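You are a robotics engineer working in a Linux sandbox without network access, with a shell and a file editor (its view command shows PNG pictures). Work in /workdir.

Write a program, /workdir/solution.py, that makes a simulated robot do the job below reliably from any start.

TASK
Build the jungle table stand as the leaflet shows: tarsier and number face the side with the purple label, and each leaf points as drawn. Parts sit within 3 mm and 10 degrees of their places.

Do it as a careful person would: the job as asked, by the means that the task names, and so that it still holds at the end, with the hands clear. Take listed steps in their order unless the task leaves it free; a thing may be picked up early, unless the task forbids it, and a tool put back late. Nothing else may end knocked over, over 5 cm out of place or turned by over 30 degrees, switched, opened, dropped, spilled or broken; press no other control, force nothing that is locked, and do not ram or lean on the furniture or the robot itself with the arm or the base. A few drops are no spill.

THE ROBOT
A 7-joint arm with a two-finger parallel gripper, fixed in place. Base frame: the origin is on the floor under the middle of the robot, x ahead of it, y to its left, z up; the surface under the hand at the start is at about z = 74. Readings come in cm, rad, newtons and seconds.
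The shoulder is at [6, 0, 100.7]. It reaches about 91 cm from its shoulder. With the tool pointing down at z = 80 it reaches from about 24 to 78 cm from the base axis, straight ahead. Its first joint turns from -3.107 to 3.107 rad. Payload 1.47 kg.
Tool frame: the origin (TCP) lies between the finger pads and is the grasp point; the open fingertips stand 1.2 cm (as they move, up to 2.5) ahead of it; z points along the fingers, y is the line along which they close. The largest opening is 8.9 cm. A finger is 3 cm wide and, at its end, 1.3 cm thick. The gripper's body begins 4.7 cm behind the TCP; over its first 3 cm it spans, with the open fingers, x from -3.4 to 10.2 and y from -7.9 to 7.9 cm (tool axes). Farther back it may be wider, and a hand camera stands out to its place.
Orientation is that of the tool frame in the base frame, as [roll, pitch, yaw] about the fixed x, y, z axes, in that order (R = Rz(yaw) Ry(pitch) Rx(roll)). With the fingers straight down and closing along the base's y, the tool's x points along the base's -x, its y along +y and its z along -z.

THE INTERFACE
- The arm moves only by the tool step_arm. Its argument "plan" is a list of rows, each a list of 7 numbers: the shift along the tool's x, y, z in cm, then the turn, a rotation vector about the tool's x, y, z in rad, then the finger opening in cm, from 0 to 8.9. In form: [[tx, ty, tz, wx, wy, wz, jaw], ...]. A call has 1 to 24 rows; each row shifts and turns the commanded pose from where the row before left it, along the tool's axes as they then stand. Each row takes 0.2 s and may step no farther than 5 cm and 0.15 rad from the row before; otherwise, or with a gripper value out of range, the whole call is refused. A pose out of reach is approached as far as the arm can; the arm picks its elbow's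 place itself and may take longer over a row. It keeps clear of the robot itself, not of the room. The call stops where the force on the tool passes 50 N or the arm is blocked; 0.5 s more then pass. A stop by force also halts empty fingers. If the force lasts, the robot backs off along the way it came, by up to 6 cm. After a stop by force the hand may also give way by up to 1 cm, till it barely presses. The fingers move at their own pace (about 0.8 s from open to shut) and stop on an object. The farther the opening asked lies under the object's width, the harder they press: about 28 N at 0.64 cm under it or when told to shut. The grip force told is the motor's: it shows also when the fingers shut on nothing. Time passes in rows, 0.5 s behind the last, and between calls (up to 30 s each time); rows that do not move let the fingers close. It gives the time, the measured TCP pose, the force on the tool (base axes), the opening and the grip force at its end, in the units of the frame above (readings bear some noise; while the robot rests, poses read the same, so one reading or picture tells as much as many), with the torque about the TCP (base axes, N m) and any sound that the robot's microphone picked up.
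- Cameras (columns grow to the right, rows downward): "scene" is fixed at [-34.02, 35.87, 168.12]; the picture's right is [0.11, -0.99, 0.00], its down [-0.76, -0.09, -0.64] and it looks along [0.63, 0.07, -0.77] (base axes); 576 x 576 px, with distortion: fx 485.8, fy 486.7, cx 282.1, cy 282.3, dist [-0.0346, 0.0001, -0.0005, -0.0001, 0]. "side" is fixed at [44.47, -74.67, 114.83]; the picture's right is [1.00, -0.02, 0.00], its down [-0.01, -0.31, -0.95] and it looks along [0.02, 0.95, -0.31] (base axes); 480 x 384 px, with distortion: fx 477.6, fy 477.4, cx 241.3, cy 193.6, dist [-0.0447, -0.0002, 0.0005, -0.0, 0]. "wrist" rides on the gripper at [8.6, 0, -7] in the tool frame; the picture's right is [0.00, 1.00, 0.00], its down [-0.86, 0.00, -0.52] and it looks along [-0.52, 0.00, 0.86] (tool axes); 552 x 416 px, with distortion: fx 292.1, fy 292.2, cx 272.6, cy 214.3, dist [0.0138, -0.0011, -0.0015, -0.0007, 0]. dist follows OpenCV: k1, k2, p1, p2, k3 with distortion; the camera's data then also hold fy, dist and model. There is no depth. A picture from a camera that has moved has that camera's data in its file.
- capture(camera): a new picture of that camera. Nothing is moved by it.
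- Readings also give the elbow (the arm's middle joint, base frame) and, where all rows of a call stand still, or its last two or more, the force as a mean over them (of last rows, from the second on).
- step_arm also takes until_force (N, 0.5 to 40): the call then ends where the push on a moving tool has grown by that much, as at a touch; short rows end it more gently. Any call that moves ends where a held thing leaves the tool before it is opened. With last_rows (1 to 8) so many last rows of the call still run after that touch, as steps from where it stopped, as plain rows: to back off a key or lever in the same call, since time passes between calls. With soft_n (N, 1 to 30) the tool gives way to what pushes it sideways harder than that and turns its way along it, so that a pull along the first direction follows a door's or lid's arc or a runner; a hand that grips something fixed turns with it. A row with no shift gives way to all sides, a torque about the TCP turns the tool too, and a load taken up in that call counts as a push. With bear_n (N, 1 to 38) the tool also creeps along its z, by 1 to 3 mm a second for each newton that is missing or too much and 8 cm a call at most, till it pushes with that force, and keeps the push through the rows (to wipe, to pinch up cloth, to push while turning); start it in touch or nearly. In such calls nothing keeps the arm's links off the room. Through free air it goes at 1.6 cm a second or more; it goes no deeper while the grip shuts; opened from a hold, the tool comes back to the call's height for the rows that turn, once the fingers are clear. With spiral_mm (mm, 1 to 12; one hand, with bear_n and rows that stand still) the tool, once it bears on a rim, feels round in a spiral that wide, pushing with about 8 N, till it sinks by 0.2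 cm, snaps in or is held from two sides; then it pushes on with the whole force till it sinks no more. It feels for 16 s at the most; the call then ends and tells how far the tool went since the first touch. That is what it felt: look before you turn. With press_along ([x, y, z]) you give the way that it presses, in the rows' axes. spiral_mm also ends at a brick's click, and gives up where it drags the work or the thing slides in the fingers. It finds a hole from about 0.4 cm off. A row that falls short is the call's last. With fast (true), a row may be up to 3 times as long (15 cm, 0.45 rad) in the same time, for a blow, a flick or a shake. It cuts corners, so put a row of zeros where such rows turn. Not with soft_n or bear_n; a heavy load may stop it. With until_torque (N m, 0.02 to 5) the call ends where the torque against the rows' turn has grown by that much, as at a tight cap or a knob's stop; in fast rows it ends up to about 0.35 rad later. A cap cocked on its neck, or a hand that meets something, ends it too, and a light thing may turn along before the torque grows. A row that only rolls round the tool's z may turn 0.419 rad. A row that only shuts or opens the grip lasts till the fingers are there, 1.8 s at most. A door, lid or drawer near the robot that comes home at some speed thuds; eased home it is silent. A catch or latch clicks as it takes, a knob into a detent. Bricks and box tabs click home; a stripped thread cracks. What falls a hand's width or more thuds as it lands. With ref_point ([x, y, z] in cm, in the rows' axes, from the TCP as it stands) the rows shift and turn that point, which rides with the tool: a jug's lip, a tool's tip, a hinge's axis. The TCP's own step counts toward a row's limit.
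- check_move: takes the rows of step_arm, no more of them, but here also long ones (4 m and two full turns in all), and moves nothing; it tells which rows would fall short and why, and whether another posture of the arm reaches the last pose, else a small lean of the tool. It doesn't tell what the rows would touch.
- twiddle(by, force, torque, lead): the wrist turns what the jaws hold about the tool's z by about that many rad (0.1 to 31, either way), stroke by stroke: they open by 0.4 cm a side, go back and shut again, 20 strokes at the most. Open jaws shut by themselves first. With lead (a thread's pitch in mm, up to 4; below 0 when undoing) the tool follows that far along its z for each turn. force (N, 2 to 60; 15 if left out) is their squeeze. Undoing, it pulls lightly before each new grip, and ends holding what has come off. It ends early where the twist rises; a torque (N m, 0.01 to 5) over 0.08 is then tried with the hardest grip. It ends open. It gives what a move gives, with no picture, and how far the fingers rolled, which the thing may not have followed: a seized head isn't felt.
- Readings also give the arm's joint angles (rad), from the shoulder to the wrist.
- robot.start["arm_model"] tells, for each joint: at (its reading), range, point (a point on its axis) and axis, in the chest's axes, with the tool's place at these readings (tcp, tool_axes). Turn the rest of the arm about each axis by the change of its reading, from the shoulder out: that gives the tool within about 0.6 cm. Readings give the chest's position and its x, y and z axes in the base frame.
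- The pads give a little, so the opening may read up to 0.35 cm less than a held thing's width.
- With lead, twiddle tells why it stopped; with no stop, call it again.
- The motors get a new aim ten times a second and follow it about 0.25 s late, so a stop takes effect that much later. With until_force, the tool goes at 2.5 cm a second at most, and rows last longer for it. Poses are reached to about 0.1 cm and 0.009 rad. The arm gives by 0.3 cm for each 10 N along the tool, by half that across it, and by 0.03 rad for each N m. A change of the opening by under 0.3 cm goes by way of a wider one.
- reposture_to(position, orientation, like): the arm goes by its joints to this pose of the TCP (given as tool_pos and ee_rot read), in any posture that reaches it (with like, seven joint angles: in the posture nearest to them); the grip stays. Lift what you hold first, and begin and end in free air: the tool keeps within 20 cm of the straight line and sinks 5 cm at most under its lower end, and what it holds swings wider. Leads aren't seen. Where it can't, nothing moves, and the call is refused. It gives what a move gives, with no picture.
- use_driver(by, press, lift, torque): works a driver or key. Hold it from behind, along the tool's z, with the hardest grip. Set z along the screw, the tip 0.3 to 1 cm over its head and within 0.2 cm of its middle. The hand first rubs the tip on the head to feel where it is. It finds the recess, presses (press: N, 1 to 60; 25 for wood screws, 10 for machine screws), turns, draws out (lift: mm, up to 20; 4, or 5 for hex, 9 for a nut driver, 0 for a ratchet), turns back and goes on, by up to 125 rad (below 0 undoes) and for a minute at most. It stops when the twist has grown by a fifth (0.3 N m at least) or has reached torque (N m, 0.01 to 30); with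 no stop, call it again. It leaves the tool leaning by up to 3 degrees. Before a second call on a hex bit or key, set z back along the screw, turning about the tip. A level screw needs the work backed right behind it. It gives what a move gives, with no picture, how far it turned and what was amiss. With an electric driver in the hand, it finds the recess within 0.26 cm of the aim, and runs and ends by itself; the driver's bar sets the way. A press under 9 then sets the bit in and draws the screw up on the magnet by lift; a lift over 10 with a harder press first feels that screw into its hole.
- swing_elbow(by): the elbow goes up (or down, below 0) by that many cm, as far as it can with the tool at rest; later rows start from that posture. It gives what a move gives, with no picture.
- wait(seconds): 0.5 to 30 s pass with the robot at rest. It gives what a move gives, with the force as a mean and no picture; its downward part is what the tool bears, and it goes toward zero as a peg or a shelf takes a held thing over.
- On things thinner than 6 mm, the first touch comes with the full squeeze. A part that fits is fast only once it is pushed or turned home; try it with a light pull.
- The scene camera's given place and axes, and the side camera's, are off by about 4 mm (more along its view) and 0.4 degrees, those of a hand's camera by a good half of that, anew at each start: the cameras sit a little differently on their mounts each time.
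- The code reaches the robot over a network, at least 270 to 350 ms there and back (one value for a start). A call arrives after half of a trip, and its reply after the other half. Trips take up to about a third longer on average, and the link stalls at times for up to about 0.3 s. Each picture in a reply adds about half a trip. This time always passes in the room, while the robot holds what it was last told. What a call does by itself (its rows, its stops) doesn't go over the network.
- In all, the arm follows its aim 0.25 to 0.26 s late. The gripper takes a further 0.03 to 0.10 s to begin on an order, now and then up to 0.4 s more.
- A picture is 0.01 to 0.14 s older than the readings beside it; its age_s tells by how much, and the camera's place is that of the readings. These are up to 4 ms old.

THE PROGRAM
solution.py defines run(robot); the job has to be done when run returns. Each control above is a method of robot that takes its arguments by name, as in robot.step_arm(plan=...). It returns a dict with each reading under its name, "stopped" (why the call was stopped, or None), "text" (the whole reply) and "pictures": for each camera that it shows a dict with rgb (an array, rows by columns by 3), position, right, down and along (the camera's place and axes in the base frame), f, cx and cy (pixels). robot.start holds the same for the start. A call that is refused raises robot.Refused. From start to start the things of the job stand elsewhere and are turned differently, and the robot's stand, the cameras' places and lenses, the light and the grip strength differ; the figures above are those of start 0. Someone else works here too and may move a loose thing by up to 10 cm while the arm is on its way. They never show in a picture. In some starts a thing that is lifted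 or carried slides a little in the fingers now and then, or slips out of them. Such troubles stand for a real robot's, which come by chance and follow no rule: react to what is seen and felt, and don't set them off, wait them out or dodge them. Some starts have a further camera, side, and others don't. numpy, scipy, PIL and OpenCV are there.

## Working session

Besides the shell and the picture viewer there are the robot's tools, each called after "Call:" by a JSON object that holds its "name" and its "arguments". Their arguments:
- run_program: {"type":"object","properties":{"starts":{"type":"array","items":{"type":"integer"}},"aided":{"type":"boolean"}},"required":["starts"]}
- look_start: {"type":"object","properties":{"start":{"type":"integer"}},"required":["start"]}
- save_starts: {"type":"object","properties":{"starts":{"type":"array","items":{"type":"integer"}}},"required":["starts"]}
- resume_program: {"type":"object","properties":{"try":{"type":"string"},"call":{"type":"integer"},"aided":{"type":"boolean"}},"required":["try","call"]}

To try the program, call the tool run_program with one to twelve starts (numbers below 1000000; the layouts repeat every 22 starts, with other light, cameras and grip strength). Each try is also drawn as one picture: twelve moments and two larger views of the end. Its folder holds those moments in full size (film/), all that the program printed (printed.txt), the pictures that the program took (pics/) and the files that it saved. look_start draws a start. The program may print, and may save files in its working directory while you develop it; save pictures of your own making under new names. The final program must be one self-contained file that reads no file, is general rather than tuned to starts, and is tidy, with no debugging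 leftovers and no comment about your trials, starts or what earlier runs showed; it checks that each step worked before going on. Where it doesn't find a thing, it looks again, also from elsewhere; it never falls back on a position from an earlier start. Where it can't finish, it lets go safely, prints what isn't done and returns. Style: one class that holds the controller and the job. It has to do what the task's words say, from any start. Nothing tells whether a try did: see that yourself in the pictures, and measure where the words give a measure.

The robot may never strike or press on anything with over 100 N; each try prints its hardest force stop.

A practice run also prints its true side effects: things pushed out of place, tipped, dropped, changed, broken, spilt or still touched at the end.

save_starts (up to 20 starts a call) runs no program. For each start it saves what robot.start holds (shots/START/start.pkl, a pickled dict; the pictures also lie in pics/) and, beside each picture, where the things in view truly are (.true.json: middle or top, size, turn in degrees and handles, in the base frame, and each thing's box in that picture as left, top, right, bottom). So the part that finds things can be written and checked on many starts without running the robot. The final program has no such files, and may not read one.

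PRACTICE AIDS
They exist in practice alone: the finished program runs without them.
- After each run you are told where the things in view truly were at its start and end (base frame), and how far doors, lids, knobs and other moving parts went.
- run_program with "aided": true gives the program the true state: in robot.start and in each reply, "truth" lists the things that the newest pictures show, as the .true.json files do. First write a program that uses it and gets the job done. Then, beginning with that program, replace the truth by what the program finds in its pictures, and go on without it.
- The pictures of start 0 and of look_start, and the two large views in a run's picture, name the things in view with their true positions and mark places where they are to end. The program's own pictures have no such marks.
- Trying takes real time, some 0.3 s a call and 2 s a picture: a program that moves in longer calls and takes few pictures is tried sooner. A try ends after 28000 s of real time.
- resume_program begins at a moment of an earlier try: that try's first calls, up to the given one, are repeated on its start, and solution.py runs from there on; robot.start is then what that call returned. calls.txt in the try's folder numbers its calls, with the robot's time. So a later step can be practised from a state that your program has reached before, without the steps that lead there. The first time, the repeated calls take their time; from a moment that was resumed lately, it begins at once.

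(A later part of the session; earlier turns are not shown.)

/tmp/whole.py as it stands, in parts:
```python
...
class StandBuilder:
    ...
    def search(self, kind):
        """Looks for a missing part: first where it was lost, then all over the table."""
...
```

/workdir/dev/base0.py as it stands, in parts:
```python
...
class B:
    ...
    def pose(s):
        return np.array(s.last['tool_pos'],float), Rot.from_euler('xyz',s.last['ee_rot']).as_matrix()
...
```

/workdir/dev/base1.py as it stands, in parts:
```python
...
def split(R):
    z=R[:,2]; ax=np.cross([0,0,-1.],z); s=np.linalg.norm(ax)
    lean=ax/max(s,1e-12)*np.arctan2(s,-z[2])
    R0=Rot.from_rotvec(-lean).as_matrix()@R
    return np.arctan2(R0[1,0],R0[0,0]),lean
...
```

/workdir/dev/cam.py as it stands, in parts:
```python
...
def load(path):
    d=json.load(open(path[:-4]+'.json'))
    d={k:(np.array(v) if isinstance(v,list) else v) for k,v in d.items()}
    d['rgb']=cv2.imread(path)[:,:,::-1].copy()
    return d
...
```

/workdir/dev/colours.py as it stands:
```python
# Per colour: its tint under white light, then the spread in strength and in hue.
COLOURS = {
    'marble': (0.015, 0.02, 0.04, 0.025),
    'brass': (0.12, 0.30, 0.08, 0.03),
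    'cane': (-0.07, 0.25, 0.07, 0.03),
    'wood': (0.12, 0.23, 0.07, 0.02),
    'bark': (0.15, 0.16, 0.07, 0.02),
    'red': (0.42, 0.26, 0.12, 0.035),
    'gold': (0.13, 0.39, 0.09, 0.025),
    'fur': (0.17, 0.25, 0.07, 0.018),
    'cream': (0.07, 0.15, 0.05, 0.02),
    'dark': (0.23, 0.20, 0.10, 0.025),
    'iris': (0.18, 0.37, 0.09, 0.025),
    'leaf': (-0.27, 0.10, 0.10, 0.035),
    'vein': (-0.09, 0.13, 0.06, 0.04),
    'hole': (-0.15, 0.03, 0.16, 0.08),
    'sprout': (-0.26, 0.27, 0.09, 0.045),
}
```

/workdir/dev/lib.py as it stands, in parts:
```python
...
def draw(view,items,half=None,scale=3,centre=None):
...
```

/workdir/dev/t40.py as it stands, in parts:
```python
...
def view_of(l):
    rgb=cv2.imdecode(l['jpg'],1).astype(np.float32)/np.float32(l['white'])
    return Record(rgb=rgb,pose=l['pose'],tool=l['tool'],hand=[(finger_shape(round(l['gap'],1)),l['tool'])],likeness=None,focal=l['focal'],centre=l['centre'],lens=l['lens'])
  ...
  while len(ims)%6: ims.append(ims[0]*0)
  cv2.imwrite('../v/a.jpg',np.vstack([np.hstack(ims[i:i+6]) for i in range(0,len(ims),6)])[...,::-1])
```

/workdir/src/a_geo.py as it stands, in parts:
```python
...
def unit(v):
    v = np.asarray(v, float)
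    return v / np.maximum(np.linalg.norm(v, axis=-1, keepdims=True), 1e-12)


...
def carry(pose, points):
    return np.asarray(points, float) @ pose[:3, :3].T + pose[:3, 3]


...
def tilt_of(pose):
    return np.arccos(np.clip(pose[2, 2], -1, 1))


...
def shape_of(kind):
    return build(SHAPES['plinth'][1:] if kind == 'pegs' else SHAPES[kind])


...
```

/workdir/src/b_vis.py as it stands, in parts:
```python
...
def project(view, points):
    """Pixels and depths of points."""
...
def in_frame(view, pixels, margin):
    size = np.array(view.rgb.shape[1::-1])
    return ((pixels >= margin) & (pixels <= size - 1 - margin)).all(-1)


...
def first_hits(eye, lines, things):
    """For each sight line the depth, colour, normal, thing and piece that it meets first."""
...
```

```bash
cd /workdir && g(){ grep -v "=====\|  seat\| stand \[\|\] front\|\] aside" runs/030_start$1/trace.txt; }; g 202 | tail -n 32 | cut -c1-130; echo; g 209 | tail -n 42 | head -36 | cut -c1-150
```

```text
[3816s p382] grip w2.68 cost 24.30 [-0.45 -0.1  -1.48] pitch 170 q [-1.09  0.55  0.    1.58 -0.    1.   -0.5 ]
[3837s p383] gap 2.64 27.9
[3838s p383] set down [ 32.6  -54.29  75.49] tilt 170
[3840s p384] held [-0.    0.03 -0.01] [ 0.1  0.3 -0. ] m0.69 | [0.04 0.05 0.05] [ 0.   0.5 -0.2] m0.70 gap 2.64
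[3846s p384] STOP stopped in row 9: the force on the tool changed by as much as was aske [0.1 0.2 1. ] [33.06, -54.95, 76.82]
[3858s p386] measured leaf 0.82 [ 32.65 -54.34  75.5 ] yaw -61 tilt 170 loose 4 clutter 378
[3858s p386] grip w2.68 cost 24.40 [-0.39 -0.07 -1.87] pitch 170 q [-1.21  0.45  0.14  1.75 -0.07  0.95 -1.48]
[3879s p387] gap 2.68 28.1
[3880s p387] set down [ 32.6  -54.28  75.49] tilt 170
[3882s p388] held [0.02 0.08 0.07] [0.3 0.3 0.4] m0.69 | [-56.09  44.91  76.09] [-170.9   47.4  -28.9] m0.69 gap 2.68
[3888s p388] STOP stopped in row 8: the force on the tool changed by as much as was aske [-1.1  0.   0.5] [32.94, -54.87, 77.32]
[3899s p390] measured leaf 0.84 [ 32.5  -54.39  75.43] yaw -59 tilt 170 loose 4 clutter 320
[3899s p390] grip w2.68 cost 25.05 [ 0.36  0.05 -1.73] pitch 150 q [-1.18  0.45  0.1   1.75 -0.06  0.95 -1.49]
[3921s p391] gap 2.69 28.0
[3923s p391] set down [ 42.58 -53.31  75.47] tilt 170
[3926s p392] held [ 0.    0.01 -0.05] [-0.1  0.1 -0.2] m0.54 | [-0.    0.   -0.06] [-0.5  0.  -0.4] m0.52 gap 2.69
[3932s p392] STOP stopped in row 8: the force on the tool changed by as much as was aske [0.8 0.1 0.5] [42.58, -53.21, 77.19]
[3946s p394] gone sign 0.79 [ 42.22 -35.05  74.59] tilt 0
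[3946s p394] measured leaf 0.84 [ 42.68 -53.29  75.44] yaw -61 tilt 170 loose 3 clutter 1083
[3946s p394] grip w2.68 cost 24.95 [ 0.35  0.06 -1.72] pitch 150 q [-0.86  0.69 -0.17  1.36  0.12  1.1  -0.06]
[3967s p395] gap 2.7 27.7
[3969s p395] set down [ 45.6  -52.29  75.48] tilt 170
[3972s p396] held [-0.01  0.03 -0.04] [-0.  -0.2  1. ] m0.58 | [-0.    0.03 -0.06] [ 0.9 -0.2  1.4] m0.59 gap 2.7
[3977s p396] STOP stopped in row 8: the force on the tool changed by as much as was aske [ 0.5  0.4 -0.1] [45.45, -52.18, 77.23]
[3994s p398] new sign 0.83 [ 43.25 -35.79  75.74] tilt 79
[3994s p398] measured leaf 0.88 [ 45.53 -52.3   75.43] yaw -64 tilt 170 loose 4 clutter 1040
[3994s p398] grip w2.72 cost 24.39 [ 0.32  0.07 -1.34] pitch 170 q [-0.99  0.72  0.08  1.31 -0.06  1.11  0.03]
[4016s p399] gap 2.71 28.0
[4017s p399] set down [ 32.08 -55.29  75.5 ] tilt 170
[4020s p400] held [-0.01  0.02 -0.  ] [ 0.5  0.2 -0.7] m0.66 | [-42.14  54.56  79.68] [ 141.9 -108.6   21.3] m0.66 gap 2.71
[4025s p400] STOP stopped in row 8: the force on the tool changed by as much as was aske [-0.7  0.1  1.9] [31.94, -55.14, 76.9]
[4030s p400] END 13 cpu 671 wall 4672 {'reposture_to': 4, 'step_arm': 2893, 'capture': 686, 'swing_elbow': 77}

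[2736s p265] measured leaf 0.92 [69.28 28.79 75.51] yaw -37 tilt 166 loose 7 clutter 569
[2736s p265] grip w2.79 cost 24.96 [-0.1   0.06 -1.45] pitch 156 q [ 0.33  0.8   0.17  1.18 -0.13  1.17 -1.46]
[2752s p266] gap 2.69 27.4
[2754s p266] set down [ 62.45 -35.04  75.55] tilt 166
[2761s p267] held [0.05 0.06 0.2 ] [ 0.3 -0.7 -0.2] m0.41 | [ 0.02  0.03 -0.03] [ 5.3 -3.   1.7] m0.68 gap 2.65
[2767s p267] STOP stopped in row 8: the force on the tool changed by as much as was aske [-0.2  0.3  1.4] [63.09, -35.5, 77.03]
[2784s p269] measured leaf 0.60 [36.71 40.51 75.04] yaw -17 tilt 21 loose 7 clutter 1215
[2784s p269] grip w2.70 cost 5.08 [-0.65 -0.24  3.03] pitch 10 q [ 0.72  0.37  0.15  1.86 -0.06  0.92  0.04]
[2804s p270] gap 2.68 27.0
[2806s p270] set down [37.88  2.98 74.  ] tilt 0
[2811s p271] held [ 21.78   4.65 -85.45] [-169.8  -53.6   15. ] m0.29 | [ 0.04  0.04 -0.03] [-0.3  1.1  3.4] m0.69 gap 2.68
[2816s p271] STOP stopped in row 8: the force on the tool changed by as much as was aske [ 0.  -0.6  1.1] [37.13, 2.89, 77.11]
[2827s p273] measured leaf 0.89 [37.98  2.78 74.49] yaw -17 tilt 22 loose 7 clutter 452
[2827s p273] grip w2.70 cost 1.92 [-1.1   0.    2.63] pitch 0 q [ 0.4  -0.21 -0.31  2.63 -0.1   0.71 -1.46]
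[2842s p274] gap 2.73 27.5
[2850s p275] held [-0.01  0.02 -0.04] [0.6 0.2 1.3] m0.63 | [-0.01  0.02 -0.04] [1.1 0.2 1.5] m0.64 gap 2.7
[2857s p275] press left 0.02 [0.14 0.02] [0.  0.2 0.7]
[2860s p276] check [-0.02 -0.    0.01] [-0.1  0.9  0.4] m0.73 True True
[2872s p278] measured cane 0.81 [39.52 49.86 74.55] yaw -20 tilt 0 loose 6 clutter 1768
[2872s p278] grip w1.00 cost 0.04 [-0.    0.    7.84] pitch 0 q [ 0.82  0.55  0.2   1.63 -0.12  0.98  0.08]
[2883s p279] gap 0.99 27.9
[2888s p279] DROP cane 0 [39.7  49.88 93.78]
[2889s p279] SOUND ['heard: thud']
[2889s p279] !! middle left cane the cane was dropped for practice
[2908s p282] inspected False m0.69
[2921s p284] new cane 0.88 [44.52 43.75 75.88] tilt 90
[2934s p286] measured cane 0.90 [44.44 43.72 75.89] yaw -145 tilt 90 loose 6 clutter 274
[2934s p286] grip w2.72 cost 4.43 [ 1.53 -1.23  5.01] pitch 70 q [ 0.73  0.58  0.11  1.59 -0.07  0.98 -1.5 ]
[2961s p287] gap 2.9 27.1
[2963s p287] set down [ 71. -15.  74.] tilt 0
[2969s p287] SOUND ['heard: thud']
[2970s p287] !! middle left cane the cane has left the fingers
[2992s p290] !! inspection the stand is not where it was
[3011s p293] !! stand the stand is not where it was
[3040s p296] !! stand the stand is not where it was
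[3071s p299] !! stand the stand is not where it was
```

View /workdir/runs/030_start209/film.png

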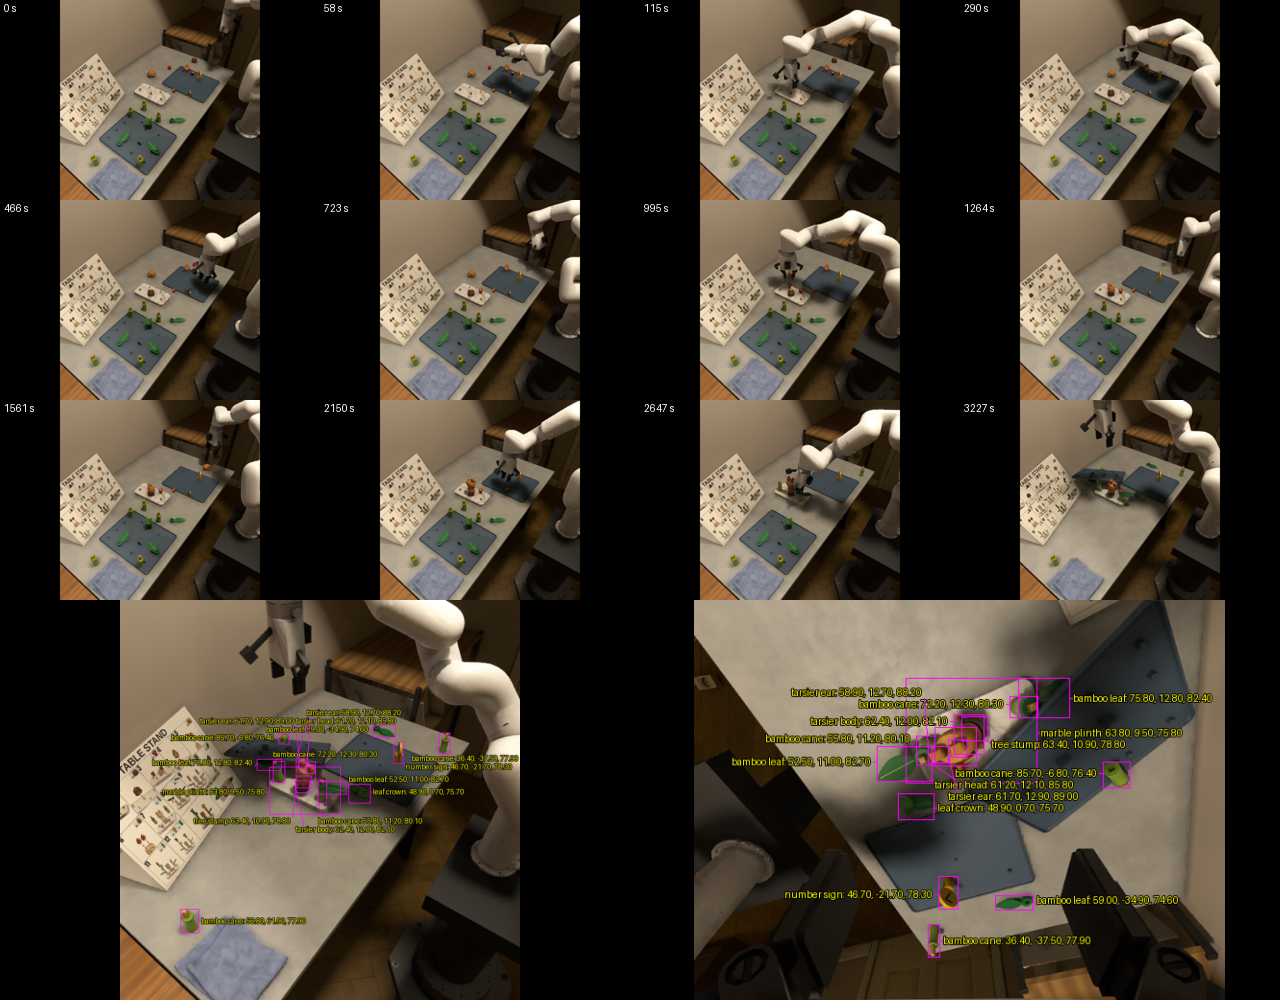

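```bash
cd /workdir/dev && ls -la ../runs/*/log.pkl | awk '{print $5/1e6,$9}' | tail -32 | tr '\n' ' '; cat > t43.py <<'E'
from t40 import *
ims=[]
kind=sys.argv[1]
for f in sorted(glob.glob('/workdir/runs/02[89]*/log.pkl')):
    d=pickle.load(open(f,'rb')); got=0
    for l in d['log']:
        if l['held']: continue
        for k,p in l['things'][1+len(l['seated']):]:
            if k!=kind: continue
            v=None; dist=np.linalg.norm(l['pose'][:3,3]-p[:3,3])
            if dist<19.5 and (tilt_of(p)>.7 or got<1):
                v=view_of(l); sh=shape_of(kind)
                px=project(v,carry(p,sh.middle))[0]
                if not in_frame(v,px,60) or first_hits(v.pose[:3,3],unit(carry(p,sh.corners)-v.pose[:3,3]),v.hand).thing.max()>=0: continue
                im=draw(v,[],half=40,scale=3,centre=px); cv2.putText(im,f"{f[-11:-8]} {l['n']} t{np.degrees(tilt_of(p)):.0f}",(3,14),0,.5,(255,255,0)); ims.append(im); got+=1
ims=ims[:24]
while len(ims)%6: ims.append(ims[0]*0)
cv2.imwrite('../v/a.jpg',np.vstack([np.hstack(ims[i:i+6]) for i in range(0,len(ims),6)])[...,::-1])
E
OMP_NUM_THREADS=1 python3 t43.py ear
```

```text
31.1001 ../runs/018_start1/log.pkl 12.8844 ../runs/018_start2/log.pkl 17.7638 ../runs/018_start5/log.pkl 17.3072 ../runs/018_start6/log.pkl 10.4491 ../runs/019_start1/log.pkl 12.5966 ../runs/019_start5/log.pkl 14.3053 ../runs/020_start1/log.pkl 38.0684 ../runs/020_start5/log.pkl 6.89711 ../runs/023_start21/log.pkl 27.777 ../runs/024_start21/log.pkl 26.9783 ../runs/024_start3/log.pkl 31.6849 ../runs/026_start110/log.pkl 37.8645 ../runs/026_start111/log.pkl 34.836 ../runs/026_start113/log.pkl 16.1295 ../runs/026_start116/log.pkl 34.77 ../runs/026_start117/log.pkl 33.8598 ../runs/026_start118/log.pkl 38.4605 ../runs/026_start119/log.pkl 33.4204 ../runs/026_start120/log.pkl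 33.3274 ../runs/026_start121/log.pkl 32.3903 ../runs/026_start122/log.pkl 35.0541 ../runs/026_start123/log.pkl 37.6092 ../runs/028_start112/log.pkl 36.6264 ../runs/028_start115/log.pkl 34.0468 ../runs/028_start124/log.pkl 33.6746 ../runs/028_start125/log.pkl 38.3847 ../runs/028_start126/log.pkl 35.4426 ../runs/028_start127/log.pkl 34.4649 ../runs/028_start128/log.pkl 39.6776 ../runs/028_start129/log.pkl 36.018 ../runs/028_start131/log.pkl 26.1045 ../runs/029_start135/log.pkl 
```

View /workdir/v/a.jpg

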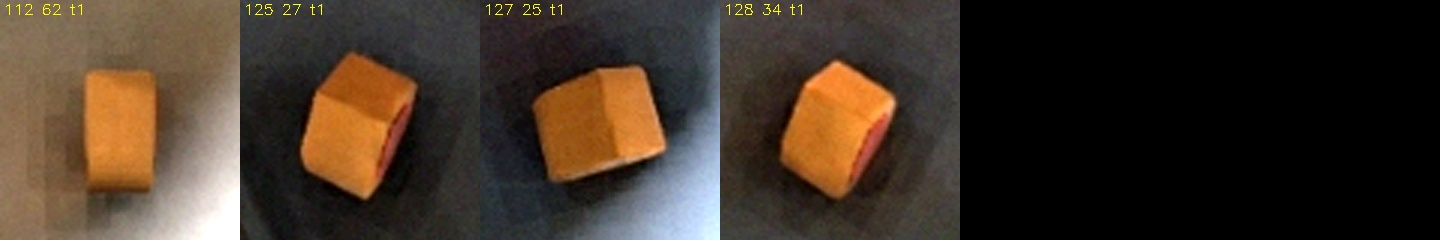

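```bash
cd /workdir && python3 - <<'E'
import re,glob
import numpy as np
for f in sorted(glob.glob('runs/02[4-9]*/trace.txt')):
    L=open(f).read().split('\n'); step=''; out=[]; parts=[]
    for i,l in enumerate(L):
        m=re.search(r'===== (.*) call',l)
        if m: step=m[1]
        if '] parts' in l: parts=[(k,np.array([x,y],float)) for k,x,y in re.findall(r'(\w+?)\d\.\d\d@(-?\d+),(-?\d+)',l)]
        m=re.search(r'\[(\d+)s.*\] gone (\w+) \S+ \[(.*?)\]',l)
        if m:
            n=[re.search(r'new %s \S+ \[(.*?)\] tilt (\d+)'%m[2],x) for x in L[i:i+8]]; n=[x for x in n if x]
            out.append(f'{m[1]}s in {step}: {m[2]} gone'+(f" d{np.linalg.norm(np.array(n[0][1].split(),float)[:2]-np.array(m[3].split(),float)[:2]):.0f} t{n[0][2]}" if n else ''))
        m=re.search(r'\[(\d+)s.*!! .* (the \w+ is not where|something has)',l)
        if m: out.append(f'{m[1]}s in {step}: {m[2]}')
        if 'measured' in l and 'measured' in L[i-1]: out.append(f'{l[1:6]} in {step}: twice')
    if out: print(f[5:-10],'; '.join(out))
E
grep -h "=====\|new\|gone\|!!" runs/030_start200/trace.txt | tail -n 66 | head -8 | cut -c1-120
```

```text
024_start2 864s  in right leaf: twice
026_start111 315s  in right flower: twice
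028_start112 246s  in left flower: twice
028_start115 230s  in left flower: twice
028_start125 173s  in stump: twice
028_start126 785s  in left leaf: twice
028_start138 116s in : the plinth is not where
029_start135 556s  in body: twice; 817s  in body: twice
029_start142 346s in body: body gone d6 t0; 346s in body: something has; 1926s in back leaf: twice
029_start149 1358s in back leaf: twice; 1395s in back leaf: twice
[2332s p233] new cane 0.91 [48.23 25.48 75.87] tilt 90
[2359s p236] !! top right cane the fingers did not close on the cane as they should
[2360s p236] ===== top right cane call 927
[2396s p239] !! top right cane the fingers did not close on the cane as they should
[2398s p239] ===== top right cane call 940
[2441s p243] ===== top right cane call 957
[2488s p249] ===== back leaf call 981
[2528s p252] !! back leaf the leaf was dropped for practice
```

View /workdir/runs/030_start200/film.png

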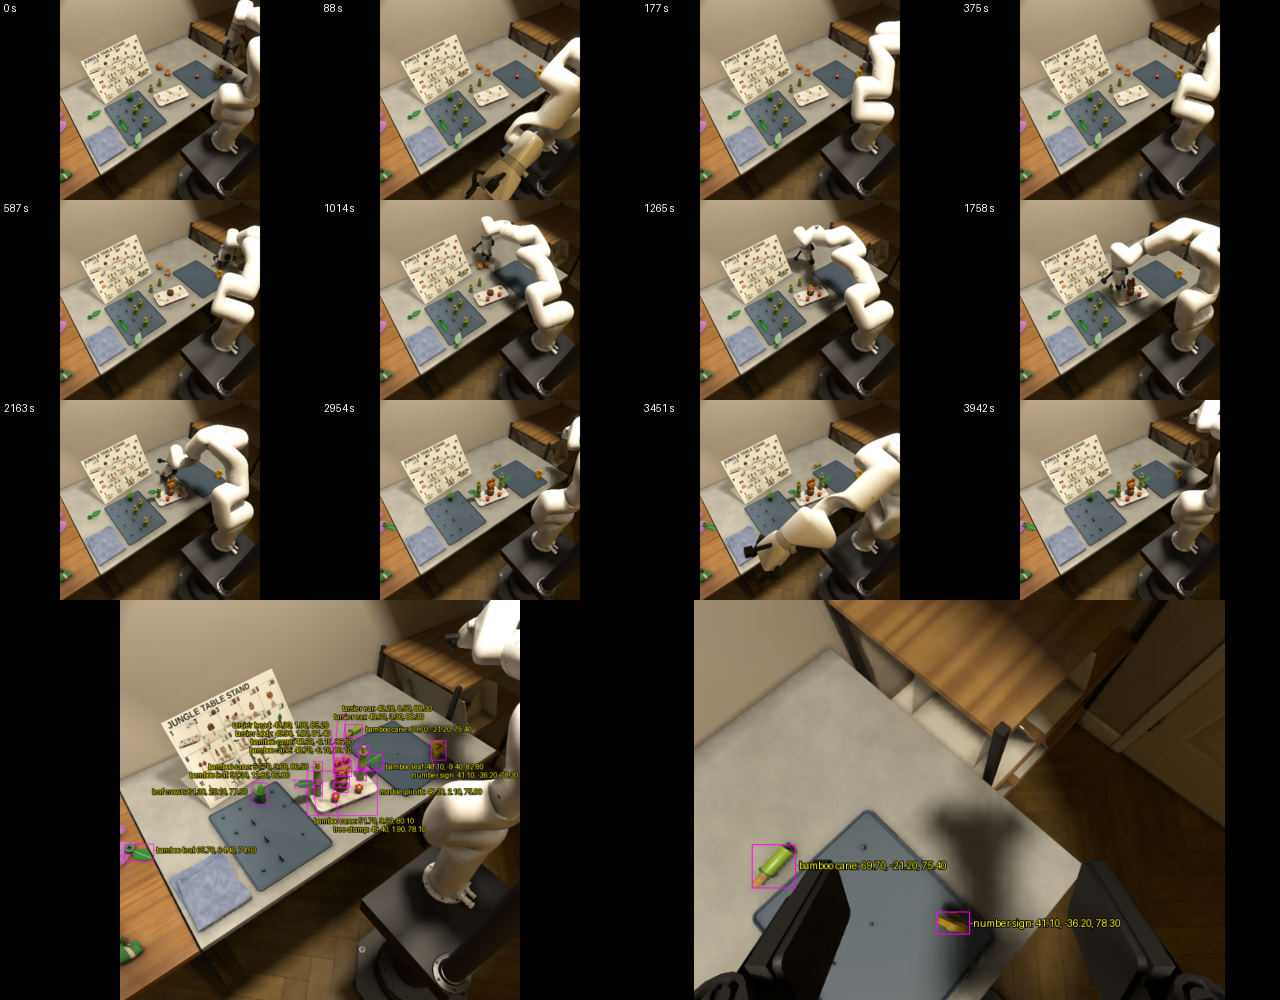

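```bash
cd /workdir && python3 - <<'E'
import re,glob
for f in sorted(glob.glob('runs/0[23]*/trace.txt')):
    L=open(f).read().split('\n')
    for i,l in enumerate(L):
        m=re.search(r'\[(\d+)s.*!! .* the (\w+) has left',l)
        if not m: continue
        t=int(m[1]); j=max(k for k in range(i) if '] gap ' in L[k]); g=max(k for k in range(i) if '] grip ' in L[k])
        near=[x for x in L[j:i+4] if x and abs(int(x[1:x.index('s')])-t)<4]
        z=[re.search(r'([\d.]+)\]$',x)[1] for x in near if 'STOP' in x and 'left the' in x]
        thud=sum(x.count('thud') for x in near)
        meas=[x for x in L[:j] if 'measured' in x][-1]; p=[float(v) for v in re.search(r'\[([-\d. ]+)\] yaw',meas)[1].split()]
        n=[re.search(r'new %s \S+ \[(.*?)\] tilt (\d+)'%m[2],x) for x in L[i:i+12]]; n=[x for x in n if x]
        d=f"d{((float(n[0][1].split()[0])-p[0])**2+(float(n[0][1].split()[1])-p[1])**2)**.5:.0f} t{n[0][2]}" if n else ''
        print(f[5:-10],m[2],'after',t-int(L[j][1:L[j].index('s')]),'s z',z,'thud',thud,re.search(r'w\S+',L[g].split('grip')[1])[0],'from tilt',meas.split('tilt ')[1].split()[0],d)
E
```

```text
024_start2 leaf after 7 s z ['86.58', '86.59'] thud 1 w3.811528723306928 from tilt 13 d49 t170
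024_start2 leaf after 2 s z ['80.93'] thud 0 w2.7 from tilt 12 d1 t12
026_start114 cane after 6 s z ['101.98'] thud 1 w1.0 from tilt 0 d31 t90
026_start117 cane after 3 s z ['88.14'] thud 0 w1.0 from tilt 0 d0 t0
028_start112 leaf after 5 s z ['96.28'] thud 1 w2.70 from tilt 22 d5 t94
029_start133 flower after 5 s z ['89.13'] thud 1 w2.80 from tilt 0 d10 t179
029_start135 body after 1 s z ['84.83'] thud 0 w1.00 from tilt 0 d14 t108
029_start135 body after 1 s z ['82.0'] thud 0 w4.78 from tilt 109 d1 t99
029_start135 body after 2 s z ['84.82'] thud 0 w1.00 from tilt 0 
029_start142 body after 7 s z ['90.16'] thud 0 w1.00 from tilt 0 d10 t1
029_start142 leaf after 8 s z ['90.39'] thud 1 w2.70 from tilt 21 d54 t172
029_start142 leaf after 6 s z ['86.21'] thud 1 w2.70 from tilt 0 d38 t22
029_start142 leaf after 4 s z ['80.91'] thud 0 w2.70 from tilt 21 d0 t22
029_start142 leaf after 10 s z ['78.35'] thud 0 w2.70 from tilt 21 d61 t22
029_start142 leaf after 3 s z ['81.06'] thud 0 w2.75 from tilt 169 d1 t170
029_start149 ear after 7 s z ['96.92'] thud 1 w1.25 from tilt 1 d27 t1
029_start149 leaf after 12 s z ['94.92'] thud 1 w2.70 from tilt 21 d69 t170
029_start149 cane after 7 s z ['94.84'] thud 1 w1.00 from tilt 0 d26 t90
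029_start149 sign after 7 s z ['100.56'] thud 1 w0.80 from tilt 0 d16 t0
029_start152 ear after 7 s z ['89.29'] thud 1 w1.33 from tilt 2 d37 t90
029_start160 leaf after 3 s z ['82.07'] thud 0 w3.67 from tilt 0 d3 t23
030_start201 body after 3 s z ['91.26'] thud 0 w1.00 from tilt 0 d10 t0
030_start202 leaf after 6 s z ['89.89'] thud 1 w2.70 from tilt 22 d23 t170
030_start202 leaf after 10 s z ['87.01'] thud 1 w2.67 from tilt 21 d46 t170
030_start203 flower after 7 s z ['90.9'] thud 4 w2.67 from tilt 79 
030_start205 stump after 5 s z ['89.04'] thud 1 w4.34 from tilt 95 d1 t140
030_start205 flower after 7 s z ['89.26'] thud 3 w2.95 from tilt 78 
030_start206 flower after 15 s z ['98.41'] thud 1 w2.95 from tilt 78 d5 t77
030_start207 head after 6 s z ['91.17'] thud 1 w0.60 from tilt 1 d55 t137
030_start207 ear after 9 s z ['78.99'] thud 3 w1.29 from tilt 100 
030_start209 flower after 4 s z ['87.26'] thud 0 w2.80 from tilt 0 d16 t78
030_start209 ear after 6 s z ['86.87'] thud 0 w1.28 from tilt 1 d15 t89
030_start209 leaf after 4 s z ['91.43'] thud 0 w2.70 from tilt 21 d3 t22
030_start209 cane after 9 s z [] thud 1 w2.72 from tilt 90 
```

```bash
cd /workdir && ls && wc -l src/*.py && cat dev/make.py
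```

```text
dev
pics
runs
shots
solution.py
src
start0
v
  214 src/a_geo.py
  217 src/b_vis.py
  336 src/c_find.py
  300 src/d_plan.py
  720 src/e_job.py
 1787 total
import sys,glob,os; sys.path.insert(0,'/workdir/dev')
import shapes
s='\n\n'.join(open(f).read() for f in sorted(glob.glob('/workdir/src/*.py')))
s=s.replace('#SHAPES\n',shapes.alltext()).replace('#COLOURS\n',open('/workdir/dev/colours.py').read())
for a in sys.argv[1:2]: s+='\n\n'+open(f'/workdir/dev/{a}.py').read()
if len(sys.argv)>2: s=s.replace('RESUME = None',f'RESUME = ({sys.argv[2]!r}, {sys.argv[3]})')
compile(s,'solution.py','exec'); open('/workdir/solution.py','w').write(s); print(s.count('\n'),'lines')
```

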